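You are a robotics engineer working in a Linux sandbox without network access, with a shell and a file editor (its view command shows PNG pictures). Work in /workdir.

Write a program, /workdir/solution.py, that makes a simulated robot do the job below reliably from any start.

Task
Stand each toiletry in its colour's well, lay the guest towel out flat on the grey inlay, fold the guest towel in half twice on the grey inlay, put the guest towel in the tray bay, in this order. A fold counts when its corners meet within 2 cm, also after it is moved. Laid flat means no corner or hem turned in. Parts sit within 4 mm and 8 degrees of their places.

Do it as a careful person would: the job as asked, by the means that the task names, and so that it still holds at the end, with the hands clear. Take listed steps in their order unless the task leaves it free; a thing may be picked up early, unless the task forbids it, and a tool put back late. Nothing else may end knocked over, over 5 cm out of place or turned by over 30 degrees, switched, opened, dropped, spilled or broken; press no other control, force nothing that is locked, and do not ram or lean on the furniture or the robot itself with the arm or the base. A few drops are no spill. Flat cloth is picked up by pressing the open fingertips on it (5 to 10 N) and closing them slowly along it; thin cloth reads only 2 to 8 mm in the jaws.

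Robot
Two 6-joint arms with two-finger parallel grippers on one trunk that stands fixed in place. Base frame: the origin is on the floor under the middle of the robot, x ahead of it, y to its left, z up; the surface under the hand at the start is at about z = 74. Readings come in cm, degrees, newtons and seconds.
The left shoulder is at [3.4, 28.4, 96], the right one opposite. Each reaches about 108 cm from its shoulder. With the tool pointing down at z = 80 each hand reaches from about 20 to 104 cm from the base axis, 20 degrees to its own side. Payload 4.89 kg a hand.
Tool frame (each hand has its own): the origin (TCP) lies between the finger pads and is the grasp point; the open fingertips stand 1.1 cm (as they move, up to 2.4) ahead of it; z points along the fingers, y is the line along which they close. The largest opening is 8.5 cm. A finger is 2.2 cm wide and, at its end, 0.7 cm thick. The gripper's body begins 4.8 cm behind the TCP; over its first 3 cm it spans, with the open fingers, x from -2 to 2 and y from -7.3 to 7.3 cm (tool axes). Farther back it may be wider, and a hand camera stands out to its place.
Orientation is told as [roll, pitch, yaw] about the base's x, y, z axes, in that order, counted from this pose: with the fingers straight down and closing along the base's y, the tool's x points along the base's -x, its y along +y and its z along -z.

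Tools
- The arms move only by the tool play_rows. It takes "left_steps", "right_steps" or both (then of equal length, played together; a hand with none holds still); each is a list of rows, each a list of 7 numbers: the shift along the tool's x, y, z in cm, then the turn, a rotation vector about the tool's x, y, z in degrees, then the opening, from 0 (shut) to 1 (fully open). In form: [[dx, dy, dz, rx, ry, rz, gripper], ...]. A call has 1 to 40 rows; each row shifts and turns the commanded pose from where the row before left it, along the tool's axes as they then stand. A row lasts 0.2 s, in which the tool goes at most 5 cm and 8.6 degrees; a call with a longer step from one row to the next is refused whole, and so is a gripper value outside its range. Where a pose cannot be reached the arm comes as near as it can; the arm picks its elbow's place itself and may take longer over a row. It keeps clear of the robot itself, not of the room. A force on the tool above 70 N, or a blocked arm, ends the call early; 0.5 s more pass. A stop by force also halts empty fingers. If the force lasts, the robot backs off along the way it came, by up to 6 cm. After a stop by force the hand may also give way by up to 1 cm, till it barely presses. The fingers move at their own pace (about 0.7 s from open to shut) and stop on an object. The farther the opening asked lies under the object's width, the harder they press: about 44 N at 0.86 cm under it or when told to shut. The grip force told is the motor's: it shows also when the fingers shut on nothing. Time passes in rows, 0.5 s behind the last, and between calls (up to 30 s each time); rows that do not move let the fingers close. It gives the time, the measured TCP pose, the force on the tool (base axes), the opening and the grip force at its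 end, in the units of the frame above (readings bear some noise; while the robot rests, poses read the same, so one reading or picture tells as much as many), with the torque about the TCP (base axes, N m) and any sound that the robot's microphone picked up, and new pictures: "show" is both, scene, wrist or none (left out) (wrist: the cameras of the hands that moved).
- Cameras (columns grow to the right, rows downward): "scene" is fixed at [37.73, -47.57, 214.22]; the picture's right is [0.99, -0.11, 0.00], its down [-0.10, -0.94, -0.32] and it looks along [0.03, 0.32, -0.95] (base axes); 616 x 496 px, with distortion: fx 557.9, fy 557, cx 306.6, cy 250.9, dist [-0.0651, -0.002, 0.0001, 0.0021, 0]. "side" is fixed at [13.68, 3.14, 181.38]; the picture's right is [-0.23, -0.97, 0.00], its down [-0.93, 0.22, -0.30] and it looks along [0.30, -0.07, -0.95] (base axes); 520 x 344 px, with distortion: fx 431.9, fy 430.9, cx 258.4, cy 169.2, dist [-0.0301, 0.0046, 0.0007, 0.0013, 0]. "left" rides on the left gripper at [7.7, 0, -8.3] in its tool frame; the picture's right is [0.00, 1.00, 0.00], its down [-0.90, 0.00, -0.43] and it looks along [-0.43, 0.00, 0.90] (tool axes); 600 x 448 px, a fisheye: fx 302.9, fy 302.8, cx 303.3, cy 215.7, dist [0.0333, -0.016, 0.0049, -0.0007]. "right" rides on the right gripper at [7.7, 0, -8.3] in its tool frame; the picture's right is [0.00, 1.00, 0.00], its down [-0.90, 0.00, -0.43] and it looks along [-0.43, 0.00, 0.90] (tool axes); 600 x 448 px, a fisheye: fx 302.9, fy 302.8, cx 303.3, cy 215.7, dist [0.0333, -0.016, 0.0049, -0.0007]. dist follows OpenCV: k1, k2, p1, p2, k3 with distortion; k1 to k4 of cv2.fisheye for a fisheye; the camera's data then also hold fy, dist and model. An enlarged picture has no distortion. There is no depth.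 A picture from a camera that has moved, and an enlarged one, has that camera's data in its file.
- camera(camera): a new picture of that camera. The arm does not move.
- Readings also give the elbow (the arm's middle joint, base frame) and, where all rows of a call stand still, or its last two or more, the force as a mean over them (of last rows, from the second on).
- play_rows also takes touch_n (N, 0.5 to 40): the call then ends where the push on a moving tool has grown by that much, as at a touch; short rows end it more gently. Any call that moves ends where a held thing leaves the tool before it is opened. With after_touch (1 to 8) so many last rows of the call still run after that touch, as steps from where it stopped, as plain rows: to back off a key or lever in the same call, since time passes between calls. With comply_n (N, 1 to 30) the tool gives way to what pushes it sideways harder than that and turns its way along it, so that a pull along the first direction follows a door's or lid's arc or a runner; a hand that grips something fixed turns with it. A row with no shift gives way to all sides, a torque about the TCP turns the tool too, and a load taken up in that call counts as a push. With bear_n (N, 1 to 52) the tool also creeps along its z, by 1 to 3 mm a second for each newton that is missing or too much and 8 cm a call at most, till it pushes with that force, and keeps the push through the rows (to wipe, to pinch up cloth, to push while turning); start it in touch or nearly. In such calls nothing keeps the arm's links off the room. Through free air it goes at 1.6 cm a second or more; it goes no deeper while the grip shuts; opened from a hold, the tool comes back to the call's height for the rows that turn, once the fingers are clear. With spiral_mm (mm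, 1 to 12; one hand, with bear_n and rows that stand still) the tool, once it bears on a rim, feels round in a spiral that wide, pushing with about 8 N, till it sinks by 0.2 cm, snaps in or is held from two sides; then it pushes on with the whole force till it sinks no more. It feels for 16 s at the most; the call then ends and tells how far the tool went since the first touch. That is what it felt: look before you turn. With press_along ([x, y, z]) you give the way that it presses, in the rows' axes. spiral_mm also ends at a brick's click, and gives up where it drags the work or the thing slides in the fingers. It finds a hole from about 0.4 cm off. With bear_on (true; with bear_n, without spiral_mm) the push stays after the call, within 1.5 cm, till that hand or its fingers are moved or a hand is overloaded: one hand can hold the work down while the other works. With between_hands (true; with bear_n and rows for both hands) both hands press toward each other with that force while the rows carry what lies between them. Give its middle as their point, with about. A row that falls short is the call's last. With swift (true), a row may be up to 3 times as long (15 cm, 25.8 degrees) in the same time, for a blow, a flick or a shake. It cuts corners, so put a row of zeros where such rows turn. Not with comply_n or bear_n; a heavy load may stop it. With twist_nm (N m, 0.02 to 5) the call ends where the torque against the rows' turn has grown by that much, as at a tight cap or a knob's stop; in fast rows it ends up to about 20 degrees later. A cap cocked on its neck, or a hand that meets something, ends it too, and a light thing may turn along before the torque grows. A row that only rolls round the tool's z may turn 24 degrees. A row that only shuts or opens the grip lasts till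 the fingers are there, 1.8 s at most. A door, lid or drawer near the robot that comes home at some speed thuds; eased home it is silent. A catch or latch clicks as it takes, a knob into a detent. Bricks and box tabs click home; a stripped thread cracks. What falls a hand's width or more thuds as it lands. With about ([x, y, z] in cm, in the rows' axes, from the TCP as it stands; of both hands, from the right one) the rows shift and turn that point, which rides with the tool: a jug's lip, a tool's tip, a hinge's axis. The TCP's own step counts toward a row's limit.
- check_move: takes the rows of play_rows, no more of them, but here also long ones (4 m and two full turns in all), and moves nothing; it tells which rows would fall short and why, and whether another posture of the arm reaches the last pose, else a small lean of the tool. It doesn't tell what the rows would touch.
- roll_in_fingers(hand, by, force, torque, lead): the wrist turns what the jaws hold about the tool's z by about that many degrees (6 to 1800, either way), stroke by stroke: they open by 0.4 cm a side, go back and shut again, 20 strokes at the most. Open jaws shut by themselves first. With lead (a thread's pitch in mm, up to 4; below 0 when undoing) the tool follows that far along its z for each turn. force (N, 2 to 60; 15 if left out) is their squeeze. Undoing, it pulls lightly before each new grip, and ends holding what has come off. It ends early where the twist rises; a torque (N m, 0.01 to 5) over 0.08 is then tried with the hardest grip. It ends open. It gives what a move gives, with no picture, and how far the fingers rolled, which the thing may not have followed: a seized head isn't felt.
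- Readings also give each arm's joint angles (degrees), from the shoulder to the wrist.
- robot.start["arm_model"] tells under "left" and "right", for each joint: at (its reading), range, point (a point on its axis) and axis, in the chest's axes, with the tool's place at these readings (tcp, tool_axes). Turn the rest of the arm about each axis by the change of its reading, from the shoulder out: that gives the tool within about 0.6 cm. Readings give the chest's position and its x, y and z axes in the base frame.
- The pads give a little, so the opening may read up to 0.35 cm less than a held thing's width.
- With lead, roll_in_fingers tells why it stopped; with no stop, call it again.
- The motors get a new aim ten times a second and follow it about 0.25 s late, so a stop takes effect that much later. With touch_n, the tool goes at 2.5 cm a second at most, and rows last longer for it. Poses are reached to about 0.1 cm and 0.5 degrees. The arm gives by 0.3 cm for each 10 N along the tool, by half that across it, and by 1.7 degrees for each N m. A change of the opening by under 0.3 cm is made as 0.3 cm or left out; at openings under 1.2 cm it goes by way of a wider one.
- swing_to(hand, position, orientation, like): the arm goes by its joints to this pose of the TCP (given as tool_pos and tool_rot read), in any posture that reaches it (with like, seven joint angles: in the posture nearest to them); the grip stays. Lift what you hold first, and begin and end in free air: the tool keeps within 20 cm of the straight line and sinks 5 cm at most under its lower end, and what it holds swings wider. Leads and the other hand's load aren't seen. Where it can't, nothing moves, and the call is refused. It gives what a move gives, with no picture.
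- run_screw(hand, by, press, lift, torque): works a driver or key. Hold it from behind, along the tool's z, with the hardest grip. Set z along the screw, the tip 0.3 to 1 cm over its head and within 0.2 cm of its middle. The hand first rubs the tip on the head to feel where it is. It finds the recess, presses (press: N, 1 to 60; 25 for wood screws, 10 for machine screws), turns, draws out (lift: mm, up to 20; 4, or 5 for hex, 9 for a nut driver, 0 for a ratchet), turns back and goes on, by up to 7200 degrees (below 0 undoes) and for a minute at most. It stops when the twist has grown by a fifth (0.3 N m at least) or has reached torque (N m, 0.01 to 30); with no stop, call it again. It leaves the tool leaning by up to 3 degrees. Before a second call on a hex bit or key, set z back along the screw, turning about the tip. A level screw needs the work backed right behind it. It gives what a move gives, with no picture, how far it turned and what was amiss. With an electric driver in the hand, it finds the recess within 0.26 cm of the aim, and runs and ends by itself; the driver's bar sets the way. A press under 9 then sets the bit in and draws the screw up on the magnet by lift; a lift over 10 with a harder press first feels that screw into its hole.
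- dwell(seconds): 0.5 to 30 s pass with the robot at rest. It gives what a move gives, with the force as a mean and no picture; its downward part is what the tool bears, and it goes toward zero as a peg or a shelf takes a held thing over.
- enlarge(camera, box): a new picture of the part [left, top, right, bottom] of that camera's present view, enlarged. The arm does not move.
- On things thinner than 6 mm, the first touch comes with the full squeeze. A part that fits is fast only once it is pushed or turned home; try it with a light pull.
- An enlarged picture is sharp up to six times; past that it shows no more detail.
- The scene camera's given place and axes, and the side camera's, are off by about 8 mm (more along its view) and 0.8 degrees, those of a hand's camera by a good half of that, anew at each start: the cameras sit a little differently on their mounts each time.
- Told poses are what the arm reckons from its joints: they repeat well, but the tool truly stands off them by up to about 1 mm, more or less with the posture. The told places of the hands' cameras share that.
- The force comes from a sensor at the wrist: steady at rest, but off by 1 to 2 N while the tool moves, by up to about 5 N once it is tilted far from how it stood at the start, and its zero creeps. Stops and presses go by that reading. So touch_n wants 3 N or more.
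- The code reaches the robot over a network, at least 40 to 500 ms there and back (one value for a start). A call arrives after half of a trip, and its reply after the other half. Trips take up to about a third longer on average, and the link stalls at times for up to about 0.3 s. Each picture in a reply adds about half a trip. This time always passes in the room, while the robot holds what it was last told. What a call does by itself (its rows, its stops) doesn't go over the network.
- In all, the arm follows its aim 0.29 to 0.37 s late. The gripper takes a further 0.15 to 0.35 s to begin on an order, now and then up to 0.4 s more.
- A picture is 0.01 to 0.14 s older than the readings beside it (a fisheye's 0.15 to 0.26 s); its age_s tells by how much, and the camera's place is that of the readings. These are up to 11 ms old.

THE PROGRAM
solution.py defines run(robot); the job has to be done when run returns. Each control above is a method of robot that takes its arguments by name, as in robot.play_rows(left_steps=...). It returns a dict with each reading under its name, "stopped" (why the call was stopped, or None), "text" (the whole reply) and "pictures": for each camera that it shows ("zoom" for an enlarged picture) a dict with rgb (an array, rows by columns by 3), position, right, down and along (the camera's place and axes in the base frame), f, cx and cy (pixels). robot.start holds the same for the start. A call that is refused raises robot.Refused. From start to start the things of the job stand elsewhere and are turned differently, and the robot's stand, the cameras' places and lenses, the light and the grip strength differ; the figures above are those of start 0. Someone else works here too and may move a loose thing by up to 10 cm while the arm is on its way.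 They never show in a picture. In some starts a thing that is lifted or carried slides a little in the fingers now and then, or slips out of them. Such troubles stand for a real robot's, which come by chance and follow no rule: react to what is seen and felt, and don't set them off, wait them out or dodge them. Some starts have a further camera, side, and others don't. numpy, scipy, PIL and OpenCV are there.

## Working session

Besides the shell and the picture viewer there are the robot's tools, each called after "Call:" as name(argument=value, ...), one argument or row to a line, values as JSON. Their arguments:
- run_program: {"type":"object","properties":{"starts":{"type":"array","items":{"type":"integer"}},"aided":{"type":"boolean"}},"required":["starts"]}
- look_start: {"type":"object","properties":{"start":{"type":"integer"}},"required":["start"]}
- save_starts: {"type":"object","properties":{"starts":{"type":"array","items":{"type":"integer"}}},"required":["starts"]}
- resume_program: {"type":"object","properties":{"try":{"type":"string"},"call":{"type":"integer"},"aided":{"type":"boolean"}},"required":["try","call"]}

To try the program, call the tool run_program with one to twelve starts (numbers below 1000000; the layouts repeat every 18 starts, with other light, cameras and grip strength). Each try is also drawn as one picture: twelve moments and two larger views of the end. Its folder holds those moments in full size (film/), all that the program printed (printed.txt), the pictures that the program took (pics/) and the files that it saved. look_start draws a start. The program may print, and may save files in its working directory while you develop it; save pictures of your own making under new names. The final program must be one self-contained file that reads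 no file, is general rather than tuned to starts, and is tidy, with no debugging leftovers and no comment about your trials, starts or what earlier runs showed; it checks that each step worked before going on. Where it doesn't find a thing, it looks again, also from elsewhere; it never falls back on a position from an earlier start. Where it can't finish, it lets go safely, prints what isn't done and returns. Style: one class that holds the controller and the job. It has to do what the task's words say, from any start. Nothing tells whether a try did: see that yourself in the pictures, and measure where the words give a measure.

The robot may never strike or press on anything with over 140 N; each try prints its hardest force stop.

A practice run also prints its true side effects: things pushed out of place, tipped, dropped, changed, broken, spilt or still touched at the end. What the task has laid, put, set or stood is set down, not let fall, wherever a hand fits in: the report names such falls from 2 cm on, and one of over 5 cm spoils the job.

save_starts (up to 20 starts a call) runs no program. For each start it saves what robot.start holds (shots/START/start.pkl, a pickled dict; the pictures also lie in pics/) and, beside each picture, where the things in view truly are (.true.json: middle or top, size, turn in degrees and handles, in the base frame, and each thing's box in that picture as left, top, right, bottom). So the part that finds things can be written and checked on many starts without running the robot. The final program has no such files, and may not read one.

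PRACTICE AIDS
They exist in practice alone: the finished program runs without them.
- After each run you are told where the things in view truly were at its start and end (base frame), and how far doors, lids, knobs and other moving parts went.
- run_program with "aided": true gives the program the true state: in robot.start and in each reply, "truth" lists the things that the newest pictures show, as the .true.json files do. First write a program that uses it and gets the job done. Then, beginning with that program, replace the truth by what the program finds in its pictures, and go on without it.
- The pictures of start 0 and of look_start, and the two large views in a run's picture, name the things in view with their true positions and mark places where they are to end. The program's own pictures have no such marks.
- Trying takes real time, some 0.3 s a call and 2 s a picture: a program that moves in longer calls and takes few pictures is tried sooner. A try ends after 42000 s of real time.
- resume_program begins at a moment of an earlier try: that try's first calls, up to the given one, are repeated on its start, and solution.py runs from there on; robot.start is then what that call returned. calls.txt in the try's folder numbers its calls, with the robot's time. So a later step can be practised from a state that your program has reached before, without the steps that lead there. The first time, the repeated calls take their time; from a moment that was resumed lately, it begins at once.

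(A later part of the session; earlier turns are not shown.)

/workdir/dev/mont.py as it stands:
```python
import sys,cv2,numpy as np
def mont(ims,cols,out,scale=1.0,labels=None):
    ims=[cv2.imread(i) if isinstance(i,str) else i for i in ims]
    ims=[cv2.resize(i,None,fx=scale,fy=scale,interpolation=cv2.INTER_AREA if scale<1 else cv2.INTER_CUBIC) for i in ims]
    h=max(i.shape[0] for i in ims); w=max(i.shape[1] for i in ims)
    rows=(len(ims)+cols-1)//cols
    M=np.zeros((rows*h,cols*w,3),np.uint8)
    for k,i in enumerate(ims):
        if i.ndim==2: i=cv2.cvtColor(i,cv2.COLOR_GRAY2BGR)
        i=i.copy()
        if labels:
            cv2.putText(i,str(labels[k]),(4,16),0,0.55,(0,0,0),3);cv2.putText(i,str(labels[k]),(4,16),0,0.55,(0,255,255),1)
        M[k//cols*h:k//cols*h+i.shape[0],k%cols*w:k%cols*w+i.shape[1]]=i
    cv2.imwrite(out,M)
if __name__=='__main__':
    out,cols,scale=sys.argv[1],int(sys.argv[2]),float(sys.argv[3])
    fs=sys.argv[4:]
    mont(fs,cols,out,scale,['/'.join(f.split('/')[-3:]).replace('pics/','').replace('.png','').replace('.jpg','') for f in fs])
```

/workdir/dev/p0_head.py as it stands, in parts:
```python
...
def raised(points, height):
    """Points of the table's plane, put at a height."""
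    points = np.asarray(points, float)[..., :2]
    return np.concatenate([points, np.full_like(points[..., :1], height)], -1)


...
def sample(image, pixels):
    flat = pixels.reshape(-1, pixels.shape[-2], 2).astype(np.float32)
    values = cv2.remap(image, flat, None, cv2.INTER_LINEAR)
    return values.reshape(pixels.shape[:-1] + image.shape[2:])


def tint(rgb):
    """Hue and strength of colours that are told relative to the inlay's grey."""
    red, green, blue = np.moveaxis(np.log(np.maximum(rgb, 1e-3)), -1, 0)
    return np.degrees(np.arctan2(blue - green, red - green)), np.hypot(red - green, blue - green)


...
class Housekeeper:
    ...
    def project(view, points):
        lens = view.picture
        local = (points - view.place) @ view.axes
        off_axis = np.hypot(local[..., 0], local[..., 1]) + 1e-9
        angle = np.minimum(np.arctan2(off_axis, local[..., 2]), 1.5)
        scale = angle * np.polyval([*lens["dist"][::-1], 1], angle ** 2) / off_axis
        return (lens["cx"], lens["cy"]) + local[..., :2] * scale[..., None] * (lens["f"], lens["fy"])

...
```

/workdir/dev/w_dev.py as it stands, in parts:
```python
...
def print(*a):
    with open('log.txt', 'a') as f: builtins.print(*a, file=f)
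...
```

```bash
cd /workdir; cat > dev/an.py <<'EOF'
import json,glob,sys,numpy as np,re
def load(pref):
    R=[]
    for r in sorted(glob.glob('/workdir/runs/%s*'%pref)):
        for k,l in enumerate([l for l in open(r+'/log.txt') if l.startswith('DATA')]):
            D=json.loads(l[5:]); D['run']=r.split('/')[-1]; D['id']='%s.%d'%(r.split('start')[-1],k); R.append(D)
    return R
def mx(C):
    C=np.array(C)[:,:2]; return np.linalg.norm(C[:,None]-C[None],axis=-1).max()
def f(x,n=1): return ','.join('%.*f'%(n,v) for v in np.ravel(x))
def C(D,t): return np.array(D[t])[D['order']]
EOF
cd dev; python3 - <<'EOF'
from an import *
R=load('042')
for D in R:
    s='%s L%s T%.0f '%(D['id'],D.get('lays'),D.get('t1',0)-D['t0'])
    if 'one' in D:
        c=C(D,'one'); s+='r%s n %s f %s m %s'%(f(D['r1'],0),f((c[1]-c[0])[:2]),f((c[2]-c[3])[:2]),f(D.get('misses',[])))
    if 'two' in D:
        c=C(D,'two'); s+=' | r%s p%d two %.1f'%(f(D['r2'],0),D['pats'][2],mx(c))
    if 'bay' in D: s+=' | l%d h%d held %.1f bay %.1f'%(D['lean'],D['high'],mx(D['held3']),mx(D['bay']))
    print(s)
EOF
```

```text
28.0 L1 T146 r4,2 n -0.8,-0.9 f -1.6,0.3 m -0.8,0.1 | r3,0 p1 two 1.6 | l0 h6 held 2.4 bay 2.4
28.1 L4 T372 r3,0 n 0.3,-0.9 f -0.1,-1.3 m -1.0,-1.1 | r3,0 p0 two 2.1 | l-12 h6 held 2.5 bay 2.7
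28.2 L2 T341 r3,0 n -0.6,0.3 f -1.4,0.8 m 0.3,0.4 | r3,0 p1 two 1.6 | l-12 h6 held 1.7 bay 1.6
28.3 L3 T383 r4,2 n -0.7,0.0 f -1.3,0.3 m 0.7,0.4 | r4,2 p0 two 1.2 | l0 h8 held 0.8 bay 0.8
28.4 L1 T238 r3,0 n -0.9,0.6 f -1.0,0.4 m 0.7,0.6 | r2,5 p1 two 1.8
29.0 L2 T194 r2,5 n -0.7,0.3 f -1.1,0.5 m 0.5,0.5 | r4,2 p1 two 1.3 | l-12 h6 held 1.2 bay 1.2
29.1 L3 T256 r4,2 n -0.3,0.5 f -0.9,0.3 m 1.0,0.4 | r2,5 p1 two 1.0 | l0 h6 held 1.6 bay 1.6
29.2 L3 T365 r2,5 n -1.0,0.5 f -0.9,0.3 m 0.7,0.5 | r4,2 p0 two 1.7 | l-12 h6 held 1.3 bay 1.4
29.3 L4 T426 r4,2 n -1.1,-0.7 f -1.5,0.6 m -0.7,0.3 | r4,2 p0 two 1.3 | l-12 h6 held 1.5 bay 1.5
29.4 L3 T417 r3,0 n -1.0,0.3 f -1.4,0.3 m 0.9,0.4 | r2,5 p1 two 1.8 | l-12 h8 held 2.6 bay 2.7
30.0 L2 T390 r3,0 n -1.3,0.7 f -1.8,2.6 m 0.4,2.3
30.1 L2 T190 r3,0 n -0.7,-1.2 f -1.4,0.7 m -0.7,1.1 | r4,2 p1 two 1.8 | l-12 h6 held 2.2 bay 2.2
30.2 L3 T440 r3,0 n -0.4,-1.4 f -1.5,0.6 m -0.8,1.0 | r2,5 p1 two 1.2 | l-12 h6 held 2.5 bay 2.6
30.3 L1 T151 r4,2 n -1.2,-1.3 f -1.7,-1.2 m -1.3,-1.0 | r4,2 p1 two 1.7 | l0 h8 held 2.1 bay 2.3
30.4 L2 T219 r4,2 n -1.0,-1.1 f -1.6,0.4 m -1.0,0.2 | r4,2 p0 two 1.7 | l0 h6 held 2.6 bay 2.5
31.0 L5 T328 r2,5 n -0.4,-0.8 f -1.3,0.3 m -0.9,0.4 | r3,0 p1 two 1.2 | l-12 h6 held 2.3 bay 2.4
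31.1 LNone T-991 
31.2 LNone T-1803 
32.0 LNone T-516 
32.1 L1 T61 r4,2 n -1.0,-0.2 f -1.6,0.5 m 0.2,0.3 | r2,5 p0 two 1.3 | l-12 h8 held 1.4 bay 1.5
32.2 L6 T426 r2,5 n -0.6,0.0 f -1.4,0.4 m 0.5,0.7 | r3,0 p0 two 1.0 | l-12 h8 held 1.0 bay 1.2
32.3 L5 T439 r3,0 n -1.0,0.0 f -1.6,0.7 m 0.4,0.8 | r3,0 p0 two 1.0 | l0 h8 held 1.4 bay 1.6
33.0 LNone T-580 
34.0 L3 T358 r3,0 n -0.9,0.1 f -1.5,1.1 m 0.2,0.5 | r4,2 p0 two 1.2 | l-12 h6 held 0.9 bay 0.9
34.1 L3 T401 r4,2 n -0.4,0.9 f -1.5,0.5 m 0.7,0.8 | r2,5 p0 two 1.1 | l-12 h6 held 1.2 bay 1.3
34.2 L3 T267 r2,5 n -0.9,0.5 f -1.1,0.3 m 0.8,0.7 | r3,0 p1 two 1.5 | l0 h6 held 1.5 bay 1.5
34.3 L6 T740 r2,5 n -0.3,0.8 f -0.5,-0.2 m 0.9,0.5 | r2,5 p1 two 1.6 | l-12 h8 held 1.8 bay 1.8
35.0 L2 T170 r4,2 n 0.1,-1.3 f -0.9,0.0 m -1.1,-0.3 | r3,0 p1 two 1.4 | l-12 h6 held 1.9 bay 2.0
35.1 L1 T131 r3,0 n -0.2,-0.2 f -0.6,0.7 m 0.0,0.5 | r4,2 p0 two 1.3 | l0 h8 held 1.3 bay 1.4
35.2 L1 T128 r4,2 n -0.2,-0.3 f -0.9,0.4 m 0.6,0.9 | r3,0 p1 two 1.1 | l-12 h8 held 1.3 bay 1.4
35.3 L2 T189 r4,2 n -0.3,0.2 f -0.5,-0.1 m 1.0,-0.1 | r3,0 p0 two 2.0 | l-12 h6 held 2.0 bay 2.0
35.4 L3 T399 r4,2 n -1.1,-1.1 f -0.7,0.0 m -0.6,0.5 | r3,0 p0 two 1.3 | l0 h8 held 1.8 bay 1.7
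35.5 L1 T135 r3,0 n -0.8,0.4 f -0.8,-0.3 m 0.8,0.2 | r3,0 p1 two 1.3 | l-12 h8 held 1.8 bay 1.8
36.0 L2 T222 r2,5 n 0.4,-0.8 f -1.1,0.6 m -0.8,0.8 | r2,5 p0 two 1.5 | l-12 h8 held 1.6 bay 1.6
36.1 L1 T246 r2,5 n -0.8,0.8 f -1.0,0.3 m 0.6,0.9 | r2,5 p0 two 1.6 | l-12 h6 held 1.5 bay 1.5
36.2 L3 T495 r2,5 n -0.8,0.3 f -0.9,0.3 m 0.4,0.2 | r3,0 p1 two 1.7 | l0 h8 held 1.5 bay 1.6
36.3 L3 T355 r3,0 n -0.4,0.1 f -1.2,-0.7 m 0.4,-0.8 | r2,5 p1 two 0.9 | l-12 h8 held 1.5 bay 1.6
36.4 L3 T243 r2,5 n -0.5,-1.9 f -0.9,0.2 m -1.8,0.1
37.0 L1 T127 r2,5 n -0.1,1.0 f -0.3,0.2 m 0.7,0.3 | r2,5 p1 two 1.8 | l0 h8 held 1.8 bay 2.1
37.1 L3 T280 r4,2 n -0.9,0.5 f -1.5,0.5 m 0.8,0.8 | r3,0 p0 two 1.8 | l-12 h8 held 1.5 bay 1.7
37.2 L3 T280 r4,2 n -0.6,0.4 f -1.4,0.9 m 0.3,0.8 | r2,5 p1 two 1.4 | l0 h8 held 1.3 bay 1.3
37.3 L2 T196 r3,0 n -0.2,-0.3 f -1.0,0.7 m 0.5,0.8 | r3,0 p1 two 1.1 | l0 h6 held 1.2 bay 1.2
37.4 L1 T228 r4,2 n -0.7,-0.1 f -1.3,0.8 m 0.4,0.9 | r4,2 p1 two 1.5 | l-12 h6 held 1.8 bay 1.7
37.5 L3 T446 r4,2 n -0.7,-0.2 f -1.5,0.8 m 0.5,0.4 | r2,5 p1 two 1.2 | l0 h8 held 1.7 bay 1.8
38.0 LNone T-525 
39.0 L1 T137 r3,0 n -0.7,0.5 f -0.2,0.4 m 0.7,0.2 | r4,2 p1 two 2.4 | l0 h6 held 2.2 bay 2.0
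39.1 L2 T176 r3,0 n -0.1,0.8 f -0.8,0.5 m 0.5,1.0 | r2,5 p0 two 1.2 | l0 h8 held 2.3 bay 2.3
39.2 L3 T301 r4,2 n -1.3,0.0 f -2.1,0.3 m 0.7,1.1 | r4,2 p0 two 1.4 | l-12 h8 held 1.4 bay 1.3
39.3 L1 T130 r3,0 n -0.3,0.3 f -0.5,0.4 m 0.8,0.2 | r3,0 p0 two 1.7 | l0 h6 held 2.1 bay 2.2
39.4 L1 T138 r4,2 n 0.1,-1.0 f -0.9,-0.2 m -0.9,0.0 | r3,0 p0 two 1.4 | l-12 h6 held 1.9 bay 2.1
39.5 L1 T132 r2,5 n -0.6,-0.3 f -1.2,0.7 m -0.0,0.8 | r2,5 p1 two 1.4 | l-12 h6 held 1.2 bay 1.2
```

```bash
cd /workdir; for s in 31 32 33 38; do echo == $s; grep -E "SQUARED|^[a-z_]+: |DATA|Assert" runs/042_start$s/log.txt | cut -c1-110 | awk '{printf "%s; ", $0} END {print ""}' | sed 's/SQUARED //g; s/sides //g; s/DATA {[^;]*;/DATA\n/g' | cut -c1-1500; done
```

```text
== 31
False 25.7,14.5,23.0,7.5 out 5.0 in 0.8; lay_out: the left hand has no good hold of the towel; False 8.9,39.8,9.7,34.6 out 6.0 in 1.0; False 29.4,44.1,29.6,44.5 out 0.6 in 10.6; False 29.4,44.4,29.6,44.9 out 0.8 in 9.2; False 29.5,44.4,29.6,44.7 out 0.4 in 7.6; True 29.7,44.4,29.5,44.7 out 0.6 in 1.4; True 29.9,21.6,29.9,22.5 out 0.4 in 0.4; True 14.2,21.4,14.7,23.0 out 1.0 in 0.4; DATA
 False 29.1,28.8,17.7,17.1 out 3.7 in 2.2; False 29.1,44.0,29.6,44.4 out 0.6 in 10.8; False 29.3,44.0,29.7,44.6 out 0.6 in 9.4; False 29.4,44.5,29.7,44.5 out 0.4 in 13.0; False 29.4,44.3,29.6,44.5 out 0.6 in 10.2; False 29.6,44.4,29.5,44.5 out 0.4 in 9.0; False 29.5,44.4,29.3,44.4 out 0.6 in 11.2; False 29.6,44.3,29.7,44.4 out 0.4 in 13.0; False 29.5,44.3,29.5,44.6 out 0.4 in 13.0; False 29.6,44.2,29.5,44.6 out 0.6 in 8.6; False 29.4,44.3,29.4,44.6 out 0.6 in 9.4; False 29.3,44.2,29.5,44.4 out 0.6 in 11.2; cycle: the towel does not come to lie flat; DATA
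 False 29.4,44.4,29.6,44.7 out 0.6 in 7.4; False 29.7,44.4,29.5,44.6 out 0.4 in 11.4; False 29.1,44.4,29.7,44.6 out 0.6 in 12.6; False 29.6,44.3,29.6,44.6 out 0.6 in 10.8; False 29.2,44.2,29.5,44.5 out 0.4 in 12.8; False 29.5,44.1,29.5,44.4 out 0.4 in 11.0; False 29.2,44.2,29.3,44.5 out 0.6 in 11.2; False 29.5,44.0,29.8,44.6 out 0.4 in 11.8; False 29.4,43.8,29.5,44.4 out 0.6 in 11.2; False 29.4,44.3,29.7,44.5 out 0.6 in 9.0; False 29.5,44.2,29.4,44.5 out 0.6 in 8.6; False 29.4,44.2,29.8,44.5 out 0.6 in 10.6; cycle: the towel does not come to lie flat; DATA
 False 29.4,44.3,29.6,44.5 out 0.4 in 11.2; False 29.7,44.1,29.7,44.4 out 0.6 in 12.8; False 29.4,44.1,29.5,44.4 out 0.6 in 10.8; False 29.5,44.2,29.6,44.2 out 0.4 in 8.8; False 29.4,44.3,29.5,44.2 out 0.4 in 11.8; lay_out: the towel shows no corner to take; False 10.7,46.8,28.4,40.7 out 1.4 in 4.6; False 28.8,43.9,29.6,44.6 out 0.8 in 11.0; False 29.6,44.3,29.5,44.4 out 0.4 in 9.8; False 28.9,44.1,29.7,44.8 out 0.6 in 9.0; False 29.3,44.2,29.7,44.6 out 0.6 in 10.0; lay_out: the towel shows no corner to take; False 27.6,46.2,11.0,43.7 out 2.2 in 2.2; AssertionError; 
== 32
False 26.8,14.1,21.9,9.0 out 5.0 in 0.8; False 29.2,44.1,29.1,44.8 out 0.8 in 10.0; False 29.6,44.5,29.4,44.8 out 0.4 in 11.6; False 29.3,44.4,29.5,44.7 out 0.6 in 8.2; False 29.5,44.5,29.7,44.7 out 0.6 in 8.6; False 29.3,44.4,29.7,44.6 out 0.4 in 8.4; lay_out: the towel shows no corner to take; False 19.7,47.4,27.6,31.4 out 5.3 in 7.2; False 29.5,44.2,29.5,44.8 out 0.6 in 7.8; False 29.6,44.6,29.3,44.8 out 0.4 in 10.4; False 29.3,44.2,29.6,44.7 out 0.6 in 8.2; False 29.5,44.6,29.8,44.8 out 0.4 in 10.2; False 29.5,44.5,29.1,44.5 out 0.6 in 10.2; cycle: the towel does not come to lie flat; DATA
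 False 29.5,44.7,29.6,44.8 out 0.4 in 10.2; True 29.3,44.5,29.6,44.8 out 0.4 in 1.0; True 29.8,19.9,30.7,20.6 out 0.8 in 0.2; True 14.7,22.2,14.5,22.3 out 0.6 in 0.2; DATA
 False 9.1,28.1,20.8,19.0 out 2.0 in 2.4; lay_out: the towel shows no corner to take; False 18.5,13.8,14.4,9.8 out 1.8 in 0.4; False 23.4,41.5,29.4,44.0 out 1.9 in 1.3; False 29.5,44.5,29.6,44.4 out 0.4 in 8.4; False 29.2,44.4,29.8,44.9 out 0.6 in 8.2; False 29.6,44.5,29.7,44.4 out 0.4 in 10.8; True 29.5,44.5,29.7,44.7 out 0.4 in 1.6; True 30.0,19.9,30.5,21.0 out 0.8 in 0.2; True 14.5,22.4,15.0,22.1 out 0.4 in 0.4; DATA
 False 11.2,28.4,19.5,16.8 out 5.6 in 1.1; lay_out: the towel shows no corner to take; False 16.1,21.4,4.7,18.4 out 6.1 in 0.6; False 29.7,44.4,29.3,44.6 out 0.4 in 11.6; False 29.4,44.3,29.7,44.8 out 0.6 in 8.4; False 29.3,44.2,29.5,44.8 out 0.6 in 8.4; True 29.5,44.3,29.7,44.5 out 0.6 in 1.0; True 29.7,21.6,30.7,22.2 out 0.6 in 0.4; True 14.4,21.3,15.2,22.8 out 1.0 in 0.4; DATA
 False 12.9,26.5,21.1,24.2 out 2.4 in 2.8; False 29.7,44.4,28.7,44.6 out 0.8 in 8.0; False 29.4,44.5,29.2,44.6 out 0.6 in 1.4; False 29.7,44.2,29.5,44.6 out 0.8 in 10.2; False 29.5,44.2,29.6,44.5 out 0.6 in 10.8; False 29.3,44.4,29.5,44.6 out 0.4 in 10.2; AssertionError; 
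== 33
False 25.8,7.5,21.5,9.0 out 3.3 in 0.6; False 29.1,22.5,29.5,23.6 out 1.0 in 0.6; False 29.5,20.9,29.6,20.7 out 1.8 in 0.4; lay_out: the towel shows no corner to take; False 27.4,23.1,20.1,13.3 out 1.6 in 0.4; False 22.8,21.7,27.6,22.2 out 2.6 in 2.3; False 29.1,21.9,29.5,21.9 out 0.2 in 0.2; False 29.3,22.0,29.4,21.9 out 0.2 in 0.2; False 29.3,22.1,29.6,21.9 out 0.3 in 0.2; False 29.3,22.0,29.4,22.2 out 2.0 in 0.2; False 29.4,22.2,29.7,22.2 out 2.4 in 0.6; False 29.7,21.5,29.7,22.2 out 0.4 in 0.4; False 29.5,21.5,29.5,21.4 out 0.6 in 0.2; cycle: the towel does not come to lie flat; DATA
 False 29.5,22.1,29.7,21.5 out 0.2 in 0.4; False 29.4,21.2,29.7,21.9 out 0.6 in 0.2; False 29.6,22.3,29.9,22.0 out 0.2 in 0.2; False 29.3,21.9,29.9,21.4 out 0.6 in 0.2; False 29.5,22.1,29.6,22.2 out 1.7 in 0.4; False 29.2,22.0,29.6,22.0 out 2.0 in 0.4; AssertionError; 
== 38
False 25.5,11.7,23.9,6.4 out 4.6 in 0.8; lay_out: the towel shows no corner to take; False 13.2,22.9,17.7,19.0 out 1.0 in 0.2; False 29.7,22.4,29.1,21.8 out 1.8 in 0.4; lay_out: the towel shows no corner to take; False 19.1,24.4,28.6,15.3 out 0.8 in 0.6; lay_out: the towel shows no corner to take; False 19.8,22.7,14.8,27.8 out 0.7 in 0.8; False 29.3,21.1,29.4,20.2 out 0.6 in 0.4; False 29.6,21.0,29.0,20.9 out 2.8 in 0.2; lay_out: the towel is not in sight; False 11.1,21.4,12.9,19.1 out 3.1 in 1.0; lay_out: the towel shows no corner to take; False 18.9,23.1,26.4,15.7 out 0.7 in 0.4; lay_out: the left hand has no good hold of the towel; False 18.8,22.8,26.9,15.8 out 1.0 in 0.3; lay_out: the towel shows no corner to take; False 8.5,23.1,16.1,17.6 out 0.6 in 0.6; False 29.4,23.0,29.0,21.1 out 2.4 in 0.6; cycle: the towel does not come to lie flat; DATA
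 False 29.8,21.4,29.6,24.8 out 1.6 in 0.6; False 29.4,20.8,29.8,23.0 out 1.8 in 0.6; lay_out: the towel is not in sight; False 12.5,21.8,15.0,15.6 out 5.2 in 0.6; lay_out: the towel is not in sight; False 24.0,23.3,6.5,17.8 out 4.0 in 2.4; False 29.8,20.9,29.5,21.0 out 2.4 in 0.2; AssertionError; 
```

```bash
cd /workdir/dev; cat sm.py tv.py off.py
```

```text
"""sm.py RUN[_start] : terse towel summary"""
import sys,glob,re,numpy as np
def cs(l): return np.array([[float(x) for x in m] for m in re.findall(r'(-?[\d.]+),(-?[\d.]+),(-?[\d.]+)',l)[:4]])
f=lambda v:','.join('%.1f'%x for x in v)
for a in sys.argv[1:]:
  for r in sorted(glob.glob('/workdir/runs/'+a.replace('_','_start')+('' if '_' in a else '_*')),key=lambda s:int(s.split('start')[-1])):
    out=[];C=None;V=''
    try: L=open(r+'/log.txt').read().splitlines()
    except OSError: continue
    for l in L:
        if l.startswith('TRUE'): C=cs(l); op=re.search(r'open ([\d.]+)',l)[1]
        m=re.match(r'  #(\d+) V(\d+)',l)
        if m: V=m[2]; call=m[1]
        m=re.match(r'  #(\d+) t\d+ (\S*)>pinch ',l)
        if m: out.append(m[2].split('>')[-1][:3]+':'+''.join(k+w for k,w in re.findall(r' ([LR]) .*? w0?([\d.]+)',l)))
        if l.startswith('SQUARED') or l.startswith('END'):
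            d=''
            if C is not None:
                D=np.linalg.norm(C[:,None,:2]-C[:,:2],axis=-1)
                if D.max()<8:
                    b=np.argmin(C[:,2]+[.01*0]*4); t=np.argmax(C[:,2]); b=3-t; o=[b^1,t^1,t]; d='c2,3,4: '+' '.join(f(C[i,:2]-C[b,:2]) for i in o)+' max %.1f z%.1f'%(D.max(),C[t,2])
                elif max(D[0,1],D[2,3])<8: d='top: '+' '.join(f((p[0]-p[1])[:2]*np.sign(p[0,2]-p[1,2])) for p in sorted((C[:2],C[2:]),key=lambda p:p[0,0]))
                else: d='open '+op+(' z%.1f mid %s'%(C[:,2].max(),f(C[:,:2].mean(0))) if float(op)>.8 else '')
            out.append('\n  #%s V%s %s %s |'%(call,V,l.replace('SQUARED ','').replace('sides ','').replace('False','F').replace('True','T'),d))
        elif re.match(r'[a-z_]+: |\w*Error|CHECK',l): out.append('['+l[:100]+']')
    out=[o for i,o in enumerate(out) if o not in out[max(i-1,0):i]]
    print(r.split('/')[-1],' '.join(out).replace(' has no good hold of the towel',' lost').replace('the ',''))
"""top views: tv.py cols scale RUN:ids[:h] ..."""
from off import *
def tv(run,ids,height=.5,box=(-27,27,-32,32),draw=True):
    h,vs=load(run,ids); h.see_towel(vs,height); rgb,seen=h.top_view(vs,height); im=bgr(rgb*seen[...,None])
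    a,b=np.int32(to_cells([[box[0],box[2]],[box[1],box[3]]])); im=cv2.resize(im[a[0]:b[0],a[1]:b[1]],None,fx=2,fy=2)
    px=lambda p:tuple(np.int32((to_cells(p)-a)*2+1)[::-1].tolist())
    if draw:
      try:
        for c in h.towel_corners(): cv2.line(im,px(c.tip),px(c.tip+2.5*c.inward),(0,160,0) if c.flaw<1 else (255,0,0),2)
        for p in h.outline()[::3]: cv2.circle(im,px(p),0,(0,0,0))
      except RuntimeError: pass
    t=[t for t in vs[-1].truth or [] if t['name']=='guest towel']
    if t:
        for c in t[0]['own_corners']: cv2.circle(im,px(c-h.origin),4,(0,0,0),1)
    return im
if __name__=='__main__':
    ims=[];lab=[]
    for a in sys.argv[3:]:
        p=a.split(':'); ims.append(tv(glob.glob('/workdir/runs/'+p[0].replace('_','_start')+('' if '_' in p[0] else '_*'))[0],[int(i) for i in p[1].split(',')],*map(float,p[2:3]),*([tuple(map(float,p[3].split(',')))] if len(p)>3 else []))); lab.append(':'.join(p[:2]))
    mont(ims,int(sys.argv[1]),'/workdir/view/a.jpg',float(sys.argv[2]),lab)
import glob, pickle, os, sys, time
sys.path.insert(0,'/workdir/dev')
from mont import mont
exec(''.join(open(f).read() for f in sorted(glob.glob('/workdir/dev/p[0-9]_*.py'))))
np.set_printoptions(precision=2, suppress=True, linewidth=200)
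NAMES={'green':'lip balm pot','yellow':'sun lotion flask','purple':'bath salts jar','pink':'hand cream flask','blue':'mouthwash flask','orange':'bath oil flask'}
def load(run, ids, h=None):
    vs=[]
    for i in ids:
        d=pickle.load(open(f'{run}/v{i:03d}.pkl','rb'))
        if 'rgb' not in d['pic']: d['pic']['rgb']=cv2.imdecode(d['png'],1)
        if h is None: h=Housekeeper(SimpleNamespace(start=dict(d['reading'],arm_model=d['arm']))); h.T={}
        h.reading=d['reading']; h.origin=d['origin']; h.mount_error=d['mount']; h.grey=d['grey']
        for k,x in d.get('state',{}).items(): setattr(h,k,x)
        for t in d['truth'] or []: h.T[t['name']]=t
        v=h.view_of(d['hand'],d['pic']); v.truth=d['truth']; vs.append(v)
    return h,vs
def bgr(rgb,g=170): return np.ascontiguousarray(np.clip(rgb*g,0,255).astype(np.uint8)[...,::-1])
def runs(n): return sorted(glob.glob(f'/workdir/runs/{n:03d}_*'),key=lambda s:int(s.split('start')[-1].split('_')[0]))
```

```bash
cd /workdir/dev; for s in 31 32 33 38; do python3 sm.py 042_$s | grep -E "V[0-9]+ F 29" | sed -n 2,3p | cut -c1-100; done
```

```text
  #346 V90 F 29.4,44.4,29.6,44.9 out 0.8 in 9.2 open 1.0 z1.0 mid -1.8,-0.4 | lay:L.43R.43 
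  #372 V95 F 29.5,44.4,29.6,44.7 out 0.4 in 7.6 open 1.0 z1.5 mid -1.6,0.1 | lay:L.43R.43 
  #313 V84 F 29.6,44.5,29.4,44.8 out 0.4 in 11.6 open 1.0 z1.0 mid -1.6,0.1 | lay:L.73R.49 
  #335 V89 F 29.3,44.4,29.5,44.7 out 0.6 in 8.2 open 1.0 z1.5 mid -1.7,-0.2 | lay:L.27R.41 
  #368 V88 F 29.5,20.9,29.6,20.7 out 1.8 in 0.4 open 1.0 z1.1 mid -1.6,0.0 | unf:R.38 tak:L.80 [lay_
  #560 V110 F 29.1,21.9,29.5,21.9 out 0.2 in 0.2 open 1.0 z1.4 mid -2.2,-0.2 | unf:R.26 tak:L.38 tak
  #648 V113 F 29.3,21.1,29.4,20.2 out 0.6 in 0.4 open 0.98 z0.9 mid 0.5,-2.1 | unf:L.36 tak:R.43 
  #699 V120 F 29.6,21.0,29.0,20.9 out 2.8 in 0.2 open 1.0 z1.4 mid -1.8,-1.2 | unf:L.36 [lay_out: to
```

```bash
cd /workdir/dev; python3 tv.py 4 0.55 042_31:86,87,88,89,90 042_32:80,81,82,83,84 042_33:84,85,86,87,88 042_38:109,110,111,112,113
python3 - <<'EOF'
from off import *
for s,ids in ((31,[86,87]),(32,[80,81]),(33,[84,85]),(38,[109,110])):
    h,vs=load('/workdir/runs/042_start%d'%s,ids)
    for v in vs:
        P=raised(np.mgrid[-14:10:.5,-17:17:.5].transpose(1,2,0),.5); px=h.project(v,P); ok=(sample(v.free,px)>.99)&(np.abs(P[...,1])>2.5)
        c=sample(v.rgb,px)[ok]; hu,st=tint(c); print(s,v.hand,'grey',h.grey[v.hand],'rgb',np.median(c,0),'hue',np.percentile(hu,[5,50,95]),'st',np.percentile(st,[5,50,95]),'raw',np.median(sample(v.picture['rgb'],px)[ok],0))
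EOF
```

```text
31 left grey [208.15 197.13 186.59] rgb [1.2  0.89 0.92] hue [5.52 6.69 7.92] st [0.28 0.31 0.35] raw [246. 171. 167.]
31 right grey [232.22 218.29 205.98] rgb [1.11 0.77 0.8 ] hue [3.61 5.15 6.96] st [0.27 0.37 0.46] raw [255.  164.5 160. ]
32 left grey [173.85 175.26 168.8 ] rgb [1.29 0.83 0.88] hue [4.86 6.7  7.71] st [0.43 0.45 0.46] raw [221. 142. 144.]
32 right grey [166.42 156.47 146.27] rgb [1.29 0.81 0.85] hue [3.97 5.64 7.43] st [0.44 0.47 0.5 ] raw [212. 123. 120.]
33 left grey [258.47 248.65 248.27] rgb [1.   0.83 0.83] hue [-0.46  0.55  1.65] st [0.16 0.18 0.21] raw [255. 203. 203.]
33 right grey [196.1  204.26 199.67] rgb [1.17 0.78 0.81] hue [4.3  5.17 6.13] st [0.35 0.41 0.45] raw [224. 155. 157.]
38 left grey [159.41 161.74 165.9 ] rgb [1.39 0.89 0.94] hue [3.31 6.27 7.49] st [0.43 0.45 0.46] raw [217. 140. 151.]
38 right grey [141.08 142.69 148.87] rgb [1.37 0.84 0.86] hue [1.77 3.01 4.06] st [0.47 0.5  0.51] raw [189. 115. 124.]
```

View /workdir/view/a.jpg

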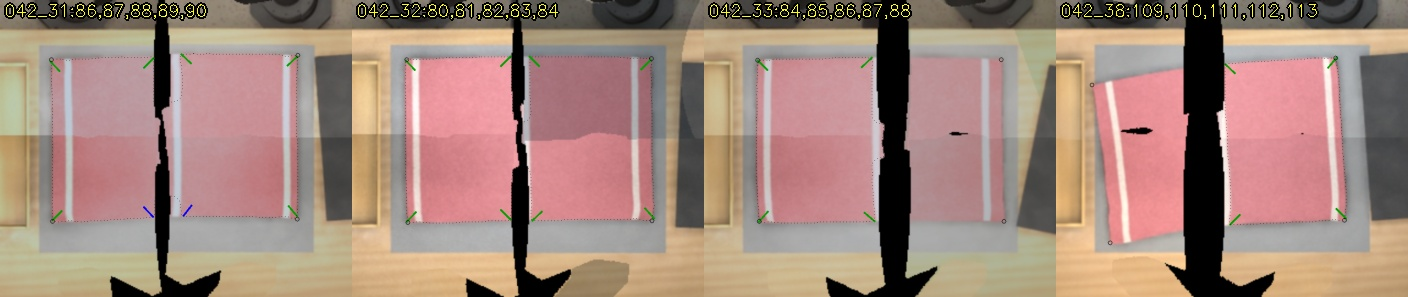

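```bash
cd /workdir/dev; python3 - <<'EOF'
from an import *
R=load('042')
def rel(D,t):
    c=C(D,t); d=c[1:]-c[0]
    if t in('bay','held3'): d=np.c_[-d[:,1],d[:,0],d[:,2]]
    return d
for t in ('two0','two','held3','bay'):
    A=np.array([rel(D,t) for D in R if 'bay' in D]); print(t,'mean',f(A.mean(0),2),' sd',f(A.std(0),2))
A=np.array([rel(D,'bay')-rel(D,'two') for D in R if 'bay' in D]); print('carry mean',f(A.mean(0),2),' sd',f(A.std(0),2))
for key in ('lean','high'):
  for v in sorted({D[key] for D in R}):
    A=np.array([(rel(D,'bay')-rel(D,'two'))[:,:2] for D in R if 'bay' in D and D[key]==v]); print(key,v,len(A),f(A.mean(0),2),' sd',f(A.std(0),2))
for v in ([2.5,5],[4,2.5],[3,0]):
    A=np.array([np.r_[C(D,'one')[1]-C(D,'one')[0],C(D,'one')[2]-C(D,'one')[3]] for D in R if 'one' in D and D['r1']==v]); print('r1',v,len(A),f(A.mean(0),2),' sd',f(A.std(0),2))
    A=np.array([rel(D,'two') for D in R if 'two' in D and D['r2']==v]); print('r2',v,len(A),f(A.mean(0),2),' sd',f(A.std(0),2))
for D in R:
    if 'bay' in D: print(D['id'],'w',f(D['w1'],2),'z',f(C(D,'flat')[:,2]),'two',' '.join(f(x[:2]) for x in rel(D,'two')),'z%.1f'%C(D,'two')[3,2],'carry',' '.join(f(x[:2]) for x in rel(D,'bay')-rel(D,'two')),'w%.2f'%D['wend3'][1],'%.1f'%mx(D['bay']))
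EOF
```

```text
two0 mean -0.67,0.06,0.55,-0.66,0.57,1.14,0.21,0.03,2.07  sd 0.37,0.68,0.25,0.58,0.47,0.24,0.53,0.47,0.50
two mean -0.67,0.06,0.55,-0.66,0.57,1.14,0.21,0.03,2.05  sd 0.37,0.68,0.25,0.58,0.47,0.24,0.53,0.47,0.49
held3 mean -0.35,-0.02,0.62,-0.15,0.38,1.17,0.96,0.30,2.02  sd 0.34,0.69,0.27,0.57,0.60,0.22,0.62,0.49,0.51
bay mean -0.34,0.02,0.61,-0.19,0.47,1.16,1.03,0.39,2.00  sd 0.34,0.70,0.27,0.62,0.46,0.23,0.60,0.47,0.52
carry mean 0.33,-0.03,0.06,0.47,-0.10,0.02,0.83,0.35,-0.05  sd 0.25,0.23,0.11,0.33,0.27,0.10,0.39,0.30,0.11
lean -12 26 0.29,-0.02,0.41,-0.09,0.78,0.38  sd 0.26,0.21,0.35,0.27,0.40,0.32
lean 0 17 0.39,-0.06,0.57,-0.12,0.91,0.30  sd 0.23,0.24,0.28,0.26,0.36,0.26
high 6 23 0.27,-0.05,0.46,-0.10,0.82,0.31  sd 0.23,0.20,0.32,0.24,0.43,0.29
high 8 20 0.40,-0.02,0.49,-0.10,0.84,0.40  sd 0.26,0.25,0.35,0.29,0.34,0.30
r1 [2.5, 5] 12 -0.52,0.03,1.24,-0.97,0.32,1.06  sd 0.37,0.81,0.37,0.30,0.22,0.43
r2 [2.5, 5] 15 -0.59,0.32,0.59,-0.63,0.74,1.17,0.19,0.17,2.14  sd 0.37,0.59,0.20,0.47,0.41,0.21,0.47,0.55,0.35
r1 [4, 2.5] 18 -0.67,-0.32,0.97,-1.30,0.28,1.11  sd 0.41,0.67,0.56,0.40,0.47,0.39
r2 [4, 2.5] 12 -0.93,-0.07,0.50,-0.88,0.46,1.07,-0.22,-0.00,1.93  sd 0.23,0.67,0.35,0.64,0.51,0.32,0.57,0.28,0.63
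r1 [3, 0] 16 -0.58,0.01,1.19,-1.05,0.48,0.84  sd 0.40,0.64,0.43,0.49,0.81,0.37
r2 [3, 0] 17 -0.58,-0.05,0.55,-0.58,0.51,1.16,0.46,-0.05,2.06  sd 0.35,0.69,0.19,0.61,0.44,0.19,0.37,0.47,0.44
28.0 w 0.32,0.41 z 0.8,0.3,1.2,0.7 two -0.8,-0.8 0.5,0.1 0.7,-0.8 z2.1 carry -0.1,0.6 0.3,-0.0 0.8,0.4 w0.89 2.4
28.1 w 0.27,0.27 z 0.3,0.3,1.6,0.3 two 0.2,-0.9 -1.3,-0.1 0.5,1.0 z2.9 carry 0.1,0.1 0.4,0.4 0.7,0.7 w0.89 2.7
28.2 w 0.41,0.41 z 0.3,0.3,1.2,0.4 two -0.9,0.5 -1.4,0.7 -0.2,-0.2 z3.0 carry 0.6,0.1 0.6,0.0 1.0,0.5 w0.84 1.6
28.3 w 0.41,0.41 z 0.7,0.3,1.4,0.7 two -0.8,0.2 -1.0,0.7 -0.5,0.1 z2.1 carry 0.6,-0.3 0.6,-0.6 0.9,0.1 w0.92 0.8
29.0 w 0.46,0.57 z 0.3,0.7,1.0,0.3 two -0.7,0.5 -0.4,0.8 0.4,-0.1 z2.4 carry 0.3,-0.1 0.1,-0.2 0.4,0.4 w0.87 1.2
29.1 w 0.30,0.57 z 0.7,0.3,1.4,0.7 two -0.4,0.5 -0.6,0.8 0.2,0.5 z2.3 carry 0.3,0.1 0.8,-0.1 1.2,0.3 w0.87 1.6
29.2 w 0.42,0.53 z 0.3,0.3,1.5,0.5 two -1.0,0.8 -1.4,1.0 -0.7,0.4 z2.4 carry 0.6,-0.1 0.7,-0.2 1.4,0.3 w0.84 1.4
29.3 w 0.34,0.46 z 0.6,0.3,1.4,0.8 two -1.2,-0.5 -1.2,0.5 -1.0,0.2 z2.2 carry 0.3,0.0 0.8,0.1 1.3,0.2 w0.87 1.5
29.4 w 0.42,0.30 z 1.0,0.5,1.0,0.6 two -1.0,0.2 -0.7,0.3 0.8,0.3 z2.3 carry 0.5,0.4 1.3,0.6 1.3,0.9 w0.87 2.7
30.1 w 0.39,0.57 z 0.5,0.3,0.6,0.3 two -0.8,-1.0 0.3,0.4 0.5,-0.3 z2.9 carry -0.2,-0.4 0.2,-0.2 0.4,0.1 w0.91 2.2
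30.2 w 0.36,0.44 z 0.7,0.3,0.5,0.9 two -0.7,-1.0 -0.2,0.1 0.3,-0.9 z2.3 carry 0.2,-0.2 1.1,0.0 1.6,0.6 w0.91 2.6
30.3 w 0.31,0.29 z 1.2,0.3,0.8,0.4 two -1.1,-1.3 -0.4,-0.9 -0.5,0.3 z1.8 carry 0.9,-0.1 1.0,-0.1 1.6,0.2 w0.96 2.3
30.4 w 0.36,0.44 z 1.1,0.3,1.5,0.5 two -0.9,-1.0 -0.2,-0.2 0.7,-0.3 z2.1 carry 0.1,0.0 0.5,0.2 0.7,0.5 w0.91 2.5
31.0 w 0.26,0.33 z 0.3,0.3,0.6,1.0 two -0.5,-0.8 0.3,0.0 0.7,-0.5 z2.1 carry 0.2,-0.1 0.7,-0.3 1.4,-0.1 w0.92 2.4
32.1 w 0.35,0.41 z 0.3,0.3,1.5,0.7 two -0.9,0.0 -0.2,0.9 0.2,-0.3 z2.1 carry 0.2,-0.3 0.3,-0.4 0.5,0.6 w0.84 1.5
32.2 w 0.68,0.41 z 0.3,0.3,1.1,0.9 two -0.7,0.2 -0.2,0.9 0.1,-0.1 z2.1 carry 0.3,-0.1 -0.1,-0.1 0.6,0.6 w0.89 1.2
32.3 w 0.41,0.73 z 0.3,0.7,1.4,0.7 two -0.9,0.1 -0.3,0.7 0.1,0.2 z2.1 carry 0.1,-0.2 0.5,-0.5 0.7,-0.0 w0.92 1.6
34.0 w 0.37,0.48 z 0.4,0.6,1.5,0.6 two -0.9,0.1 -0.7,0.8 0.2,0.0 z2.1 carry 0.5,-0.3 0.3,-0.5 0.3,0.0 w0.89 0.9
34.1 w 0.44,0.44 z 0.3,0.5,0.3,0.3 two -0.4,0.9 -0.7,0.8 -0.1,0.1 z2.7 carry 0.3,0.0 0.0,-0.1 0.5,0.0 w0.89 1.3
34.2 w 0.48,0.44 z 0.3,0.6,1.3,0.8 two -0.9,0.4 -0.7,0.6 0.6,0.1 z2.2 carry 0.4,-0.3 0.2,-0.3 0.4,-0.1 w1.29 1.5
34.3 w 0.33,0.44 z 0.5,0.3,0.3,1.2 two -0.4,0.8 -0.4,1.0 1.1,0.5 z2.0 carry 0.4,0.0 0.4,-0.1 0.5,0.4 w1.15 1.8
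35.0 w 0.32,0.39 z 0.3,0.3,1.0,0.9 two 0.1,-1.2 0.1,0.0 1.2,-0.3 z2.1 carry -0.2,-0.0 0.0,0.0 0.0,0.6 w0.87 2.0
35.1 w 0.39,0.39 z 0.3,0.3,1.2,1.3 two -0.8,0.1 -1.0,0.7 0.1,0.0 z2.1 carry 0.6,0.1 0.5,-0.1 0.8,0.3 w0.87 1.4
35.2 w 0.44,0.39 z 0.3,0.3,1.2,1.5 two -0.5,0.3 0.0,1.1 0.5,0.2 z2.1 carry 0.5,0.1 0.1,-0.2 0.8,0.4 w0.87 1.4
35.3 w 0.39,0.48 z 0.9,0.5,0.3,0.3 two -0.4,0.4 -1.1,0.7 0.9,0.5 z3.1 carry 0.4,0.1 0.8,-0.2 0.8,0.2 w1.29 2.0
35.4 w 0.39,0.39 z 1.1,0.3,0.9,1.0 two -0.8,-1.0 -1.0,-0.2 0.3,-0.3 z1.9 carry 0.6,0.1 0.6,0.1 0.7,0.6 w0.87 1.7
35.5 w 0.39,0.39 z 0.9,0.5,1.0,0.3 two -0.8,0.4 -1.0,0.6 0.3,0.5 z2.7 carry 0.4,0.4 0.7,0.3 1.1,0.6 w0.87 1.8
36.0 w 0.23,0.31 z 0.6,0.6,0.3,0.6 two 0.3,-0.8 -1.0,0.0 0.0,-0.9 z2.8 carry -0.3,0.2 0.2,0.0 0.8,0.6 w0.91 1.6
36.1 w 0.44,0.39 z 0.7,0.3,0.4,1.2 two -1.1,1.0 -1.1,1.1 -0.4,0.9 z3.0 carry 0.4,-0.4 0.3,-0.6 1.1,-0.5 w0.91 1.5
36.2 w 0.39,0.39 z 0.9,0.6,1.5,0.3 two -0.9,0.7 -1.3,0.9 0.2,0.0 z2.5 carry 0.5,-0.3 0.6,-0.4 0.6,0.1 w1.27 1.6
36.3 w 0.57,0.36 z 0.3,0.9,0.7,1.2 two -0.5,0.2 -0.5,0.1 0.3,0.6 z3.0 carry 0.4,-0.1 0.0,-0.3 0.6,0.0 w0.91 1.6
37.0 w 0.38,0.48 z 0.3,0.3,1.4,0.6 two -0.1,1.1 -1.3,1.3 0.3,1.0 z2.0 carry 0.2,0.1 0.7,0.0 1.2,0.4 w0.83 2.1
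37.1 w 0.38,0.45 z 0.4,0.4,1.3,0.5 two -0.9,0.6 -1.0,0.8 0.2,-0.5 z2.2 carry 0.8,0.4 0.5,0.0 0.9,0.7 w0.90 1.7
37.2 w 0.45,0.45 z 0.3,0.7,1.0,0.3 two -0.8,0.2 -0.7,1.2 -0.2,0.3 z2.3 carry 0.3,0.0 0.1,-0.1 0.4,0.5 w0.90 1.3
37.3 w 0.45,0.45 z 0.3,0.3,1.1,1.2 two -0.6,0.3 -0.3,0.8 0.2,-0.2 z2.2 carry 0.4,-0.1 0.1,-0.2 0.8,0.5 w0.93 1.2
37.4 w 0.38,0.45 z 0.4,0.3,1.1,0.4 two -1.1,0.4 -1.2,0.9 -0.1,0.0 z3.1 carry 0.5,-0.1 0.4,-0.1 1.0,0.4 w0.93 1.7
37.5 w 0.38,0.38 z 0.9,0.3,1.0,0.3 two -0.9,0.0 0.0,0.8 -0.1,0.0 z3.2 carry 0.3,-0.5 0.7,0.0 1.1,0.4 w0.99 1.8
39.0 w 0.42,0.57 z 1.0,0.3,1.6,0.3 two -0.5,0.6 -2.3,0.5 -0.6,0.3 z2.3 carry 0.4,0.1 0.5,0.3 0.6,0.5 w0.84 2.0
39.1 w 0.27,0.46 z 0.5,0.3,0.7,1.4 two -0.3,0.8 0.2,1.2 0.9,0.5 z2.2 carry 0.5,-0.3 0.9,-0.5 1.4,-0.3 w0.87 2.3
39.2 w 0.42,0.34 z 0.5,0.3,0.3,0.3 two -1.4,0.3 -1.1,0.3 -1.1,-0.6 z3.1 carry 0.1,0.0 0.1,0.3 0.3,0.8 w1.18 1.3
39.3 w 0.42,0.42 z 0.5,0.3,0.7,0.3 two -0.5,0.9 -1.2,1.1 0.4,0.4 z3.1 carry 0.5,-0.1 1.1,0.3 1.5,0.7 w1.22 2.2
39.4 w 0.19,0.42 z 0.5,0.3,0.6,0.3 two 0.0,-1.0 0.1,-0.1 1.2,-0.8 z2.4 carry -0.1,0.0 0.6,-0.2 0.6,0.6 w0.91 2.1
39.5 w 0.34,0.42 z 0.3,0.3,1.1,0.3 two -0.8,0.2 -0.7,0.7 0.3,-0.3 z2.3 carry 0.4,0.0 0.1,-0.3 0.3,0.4 w0.91 1.2
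```

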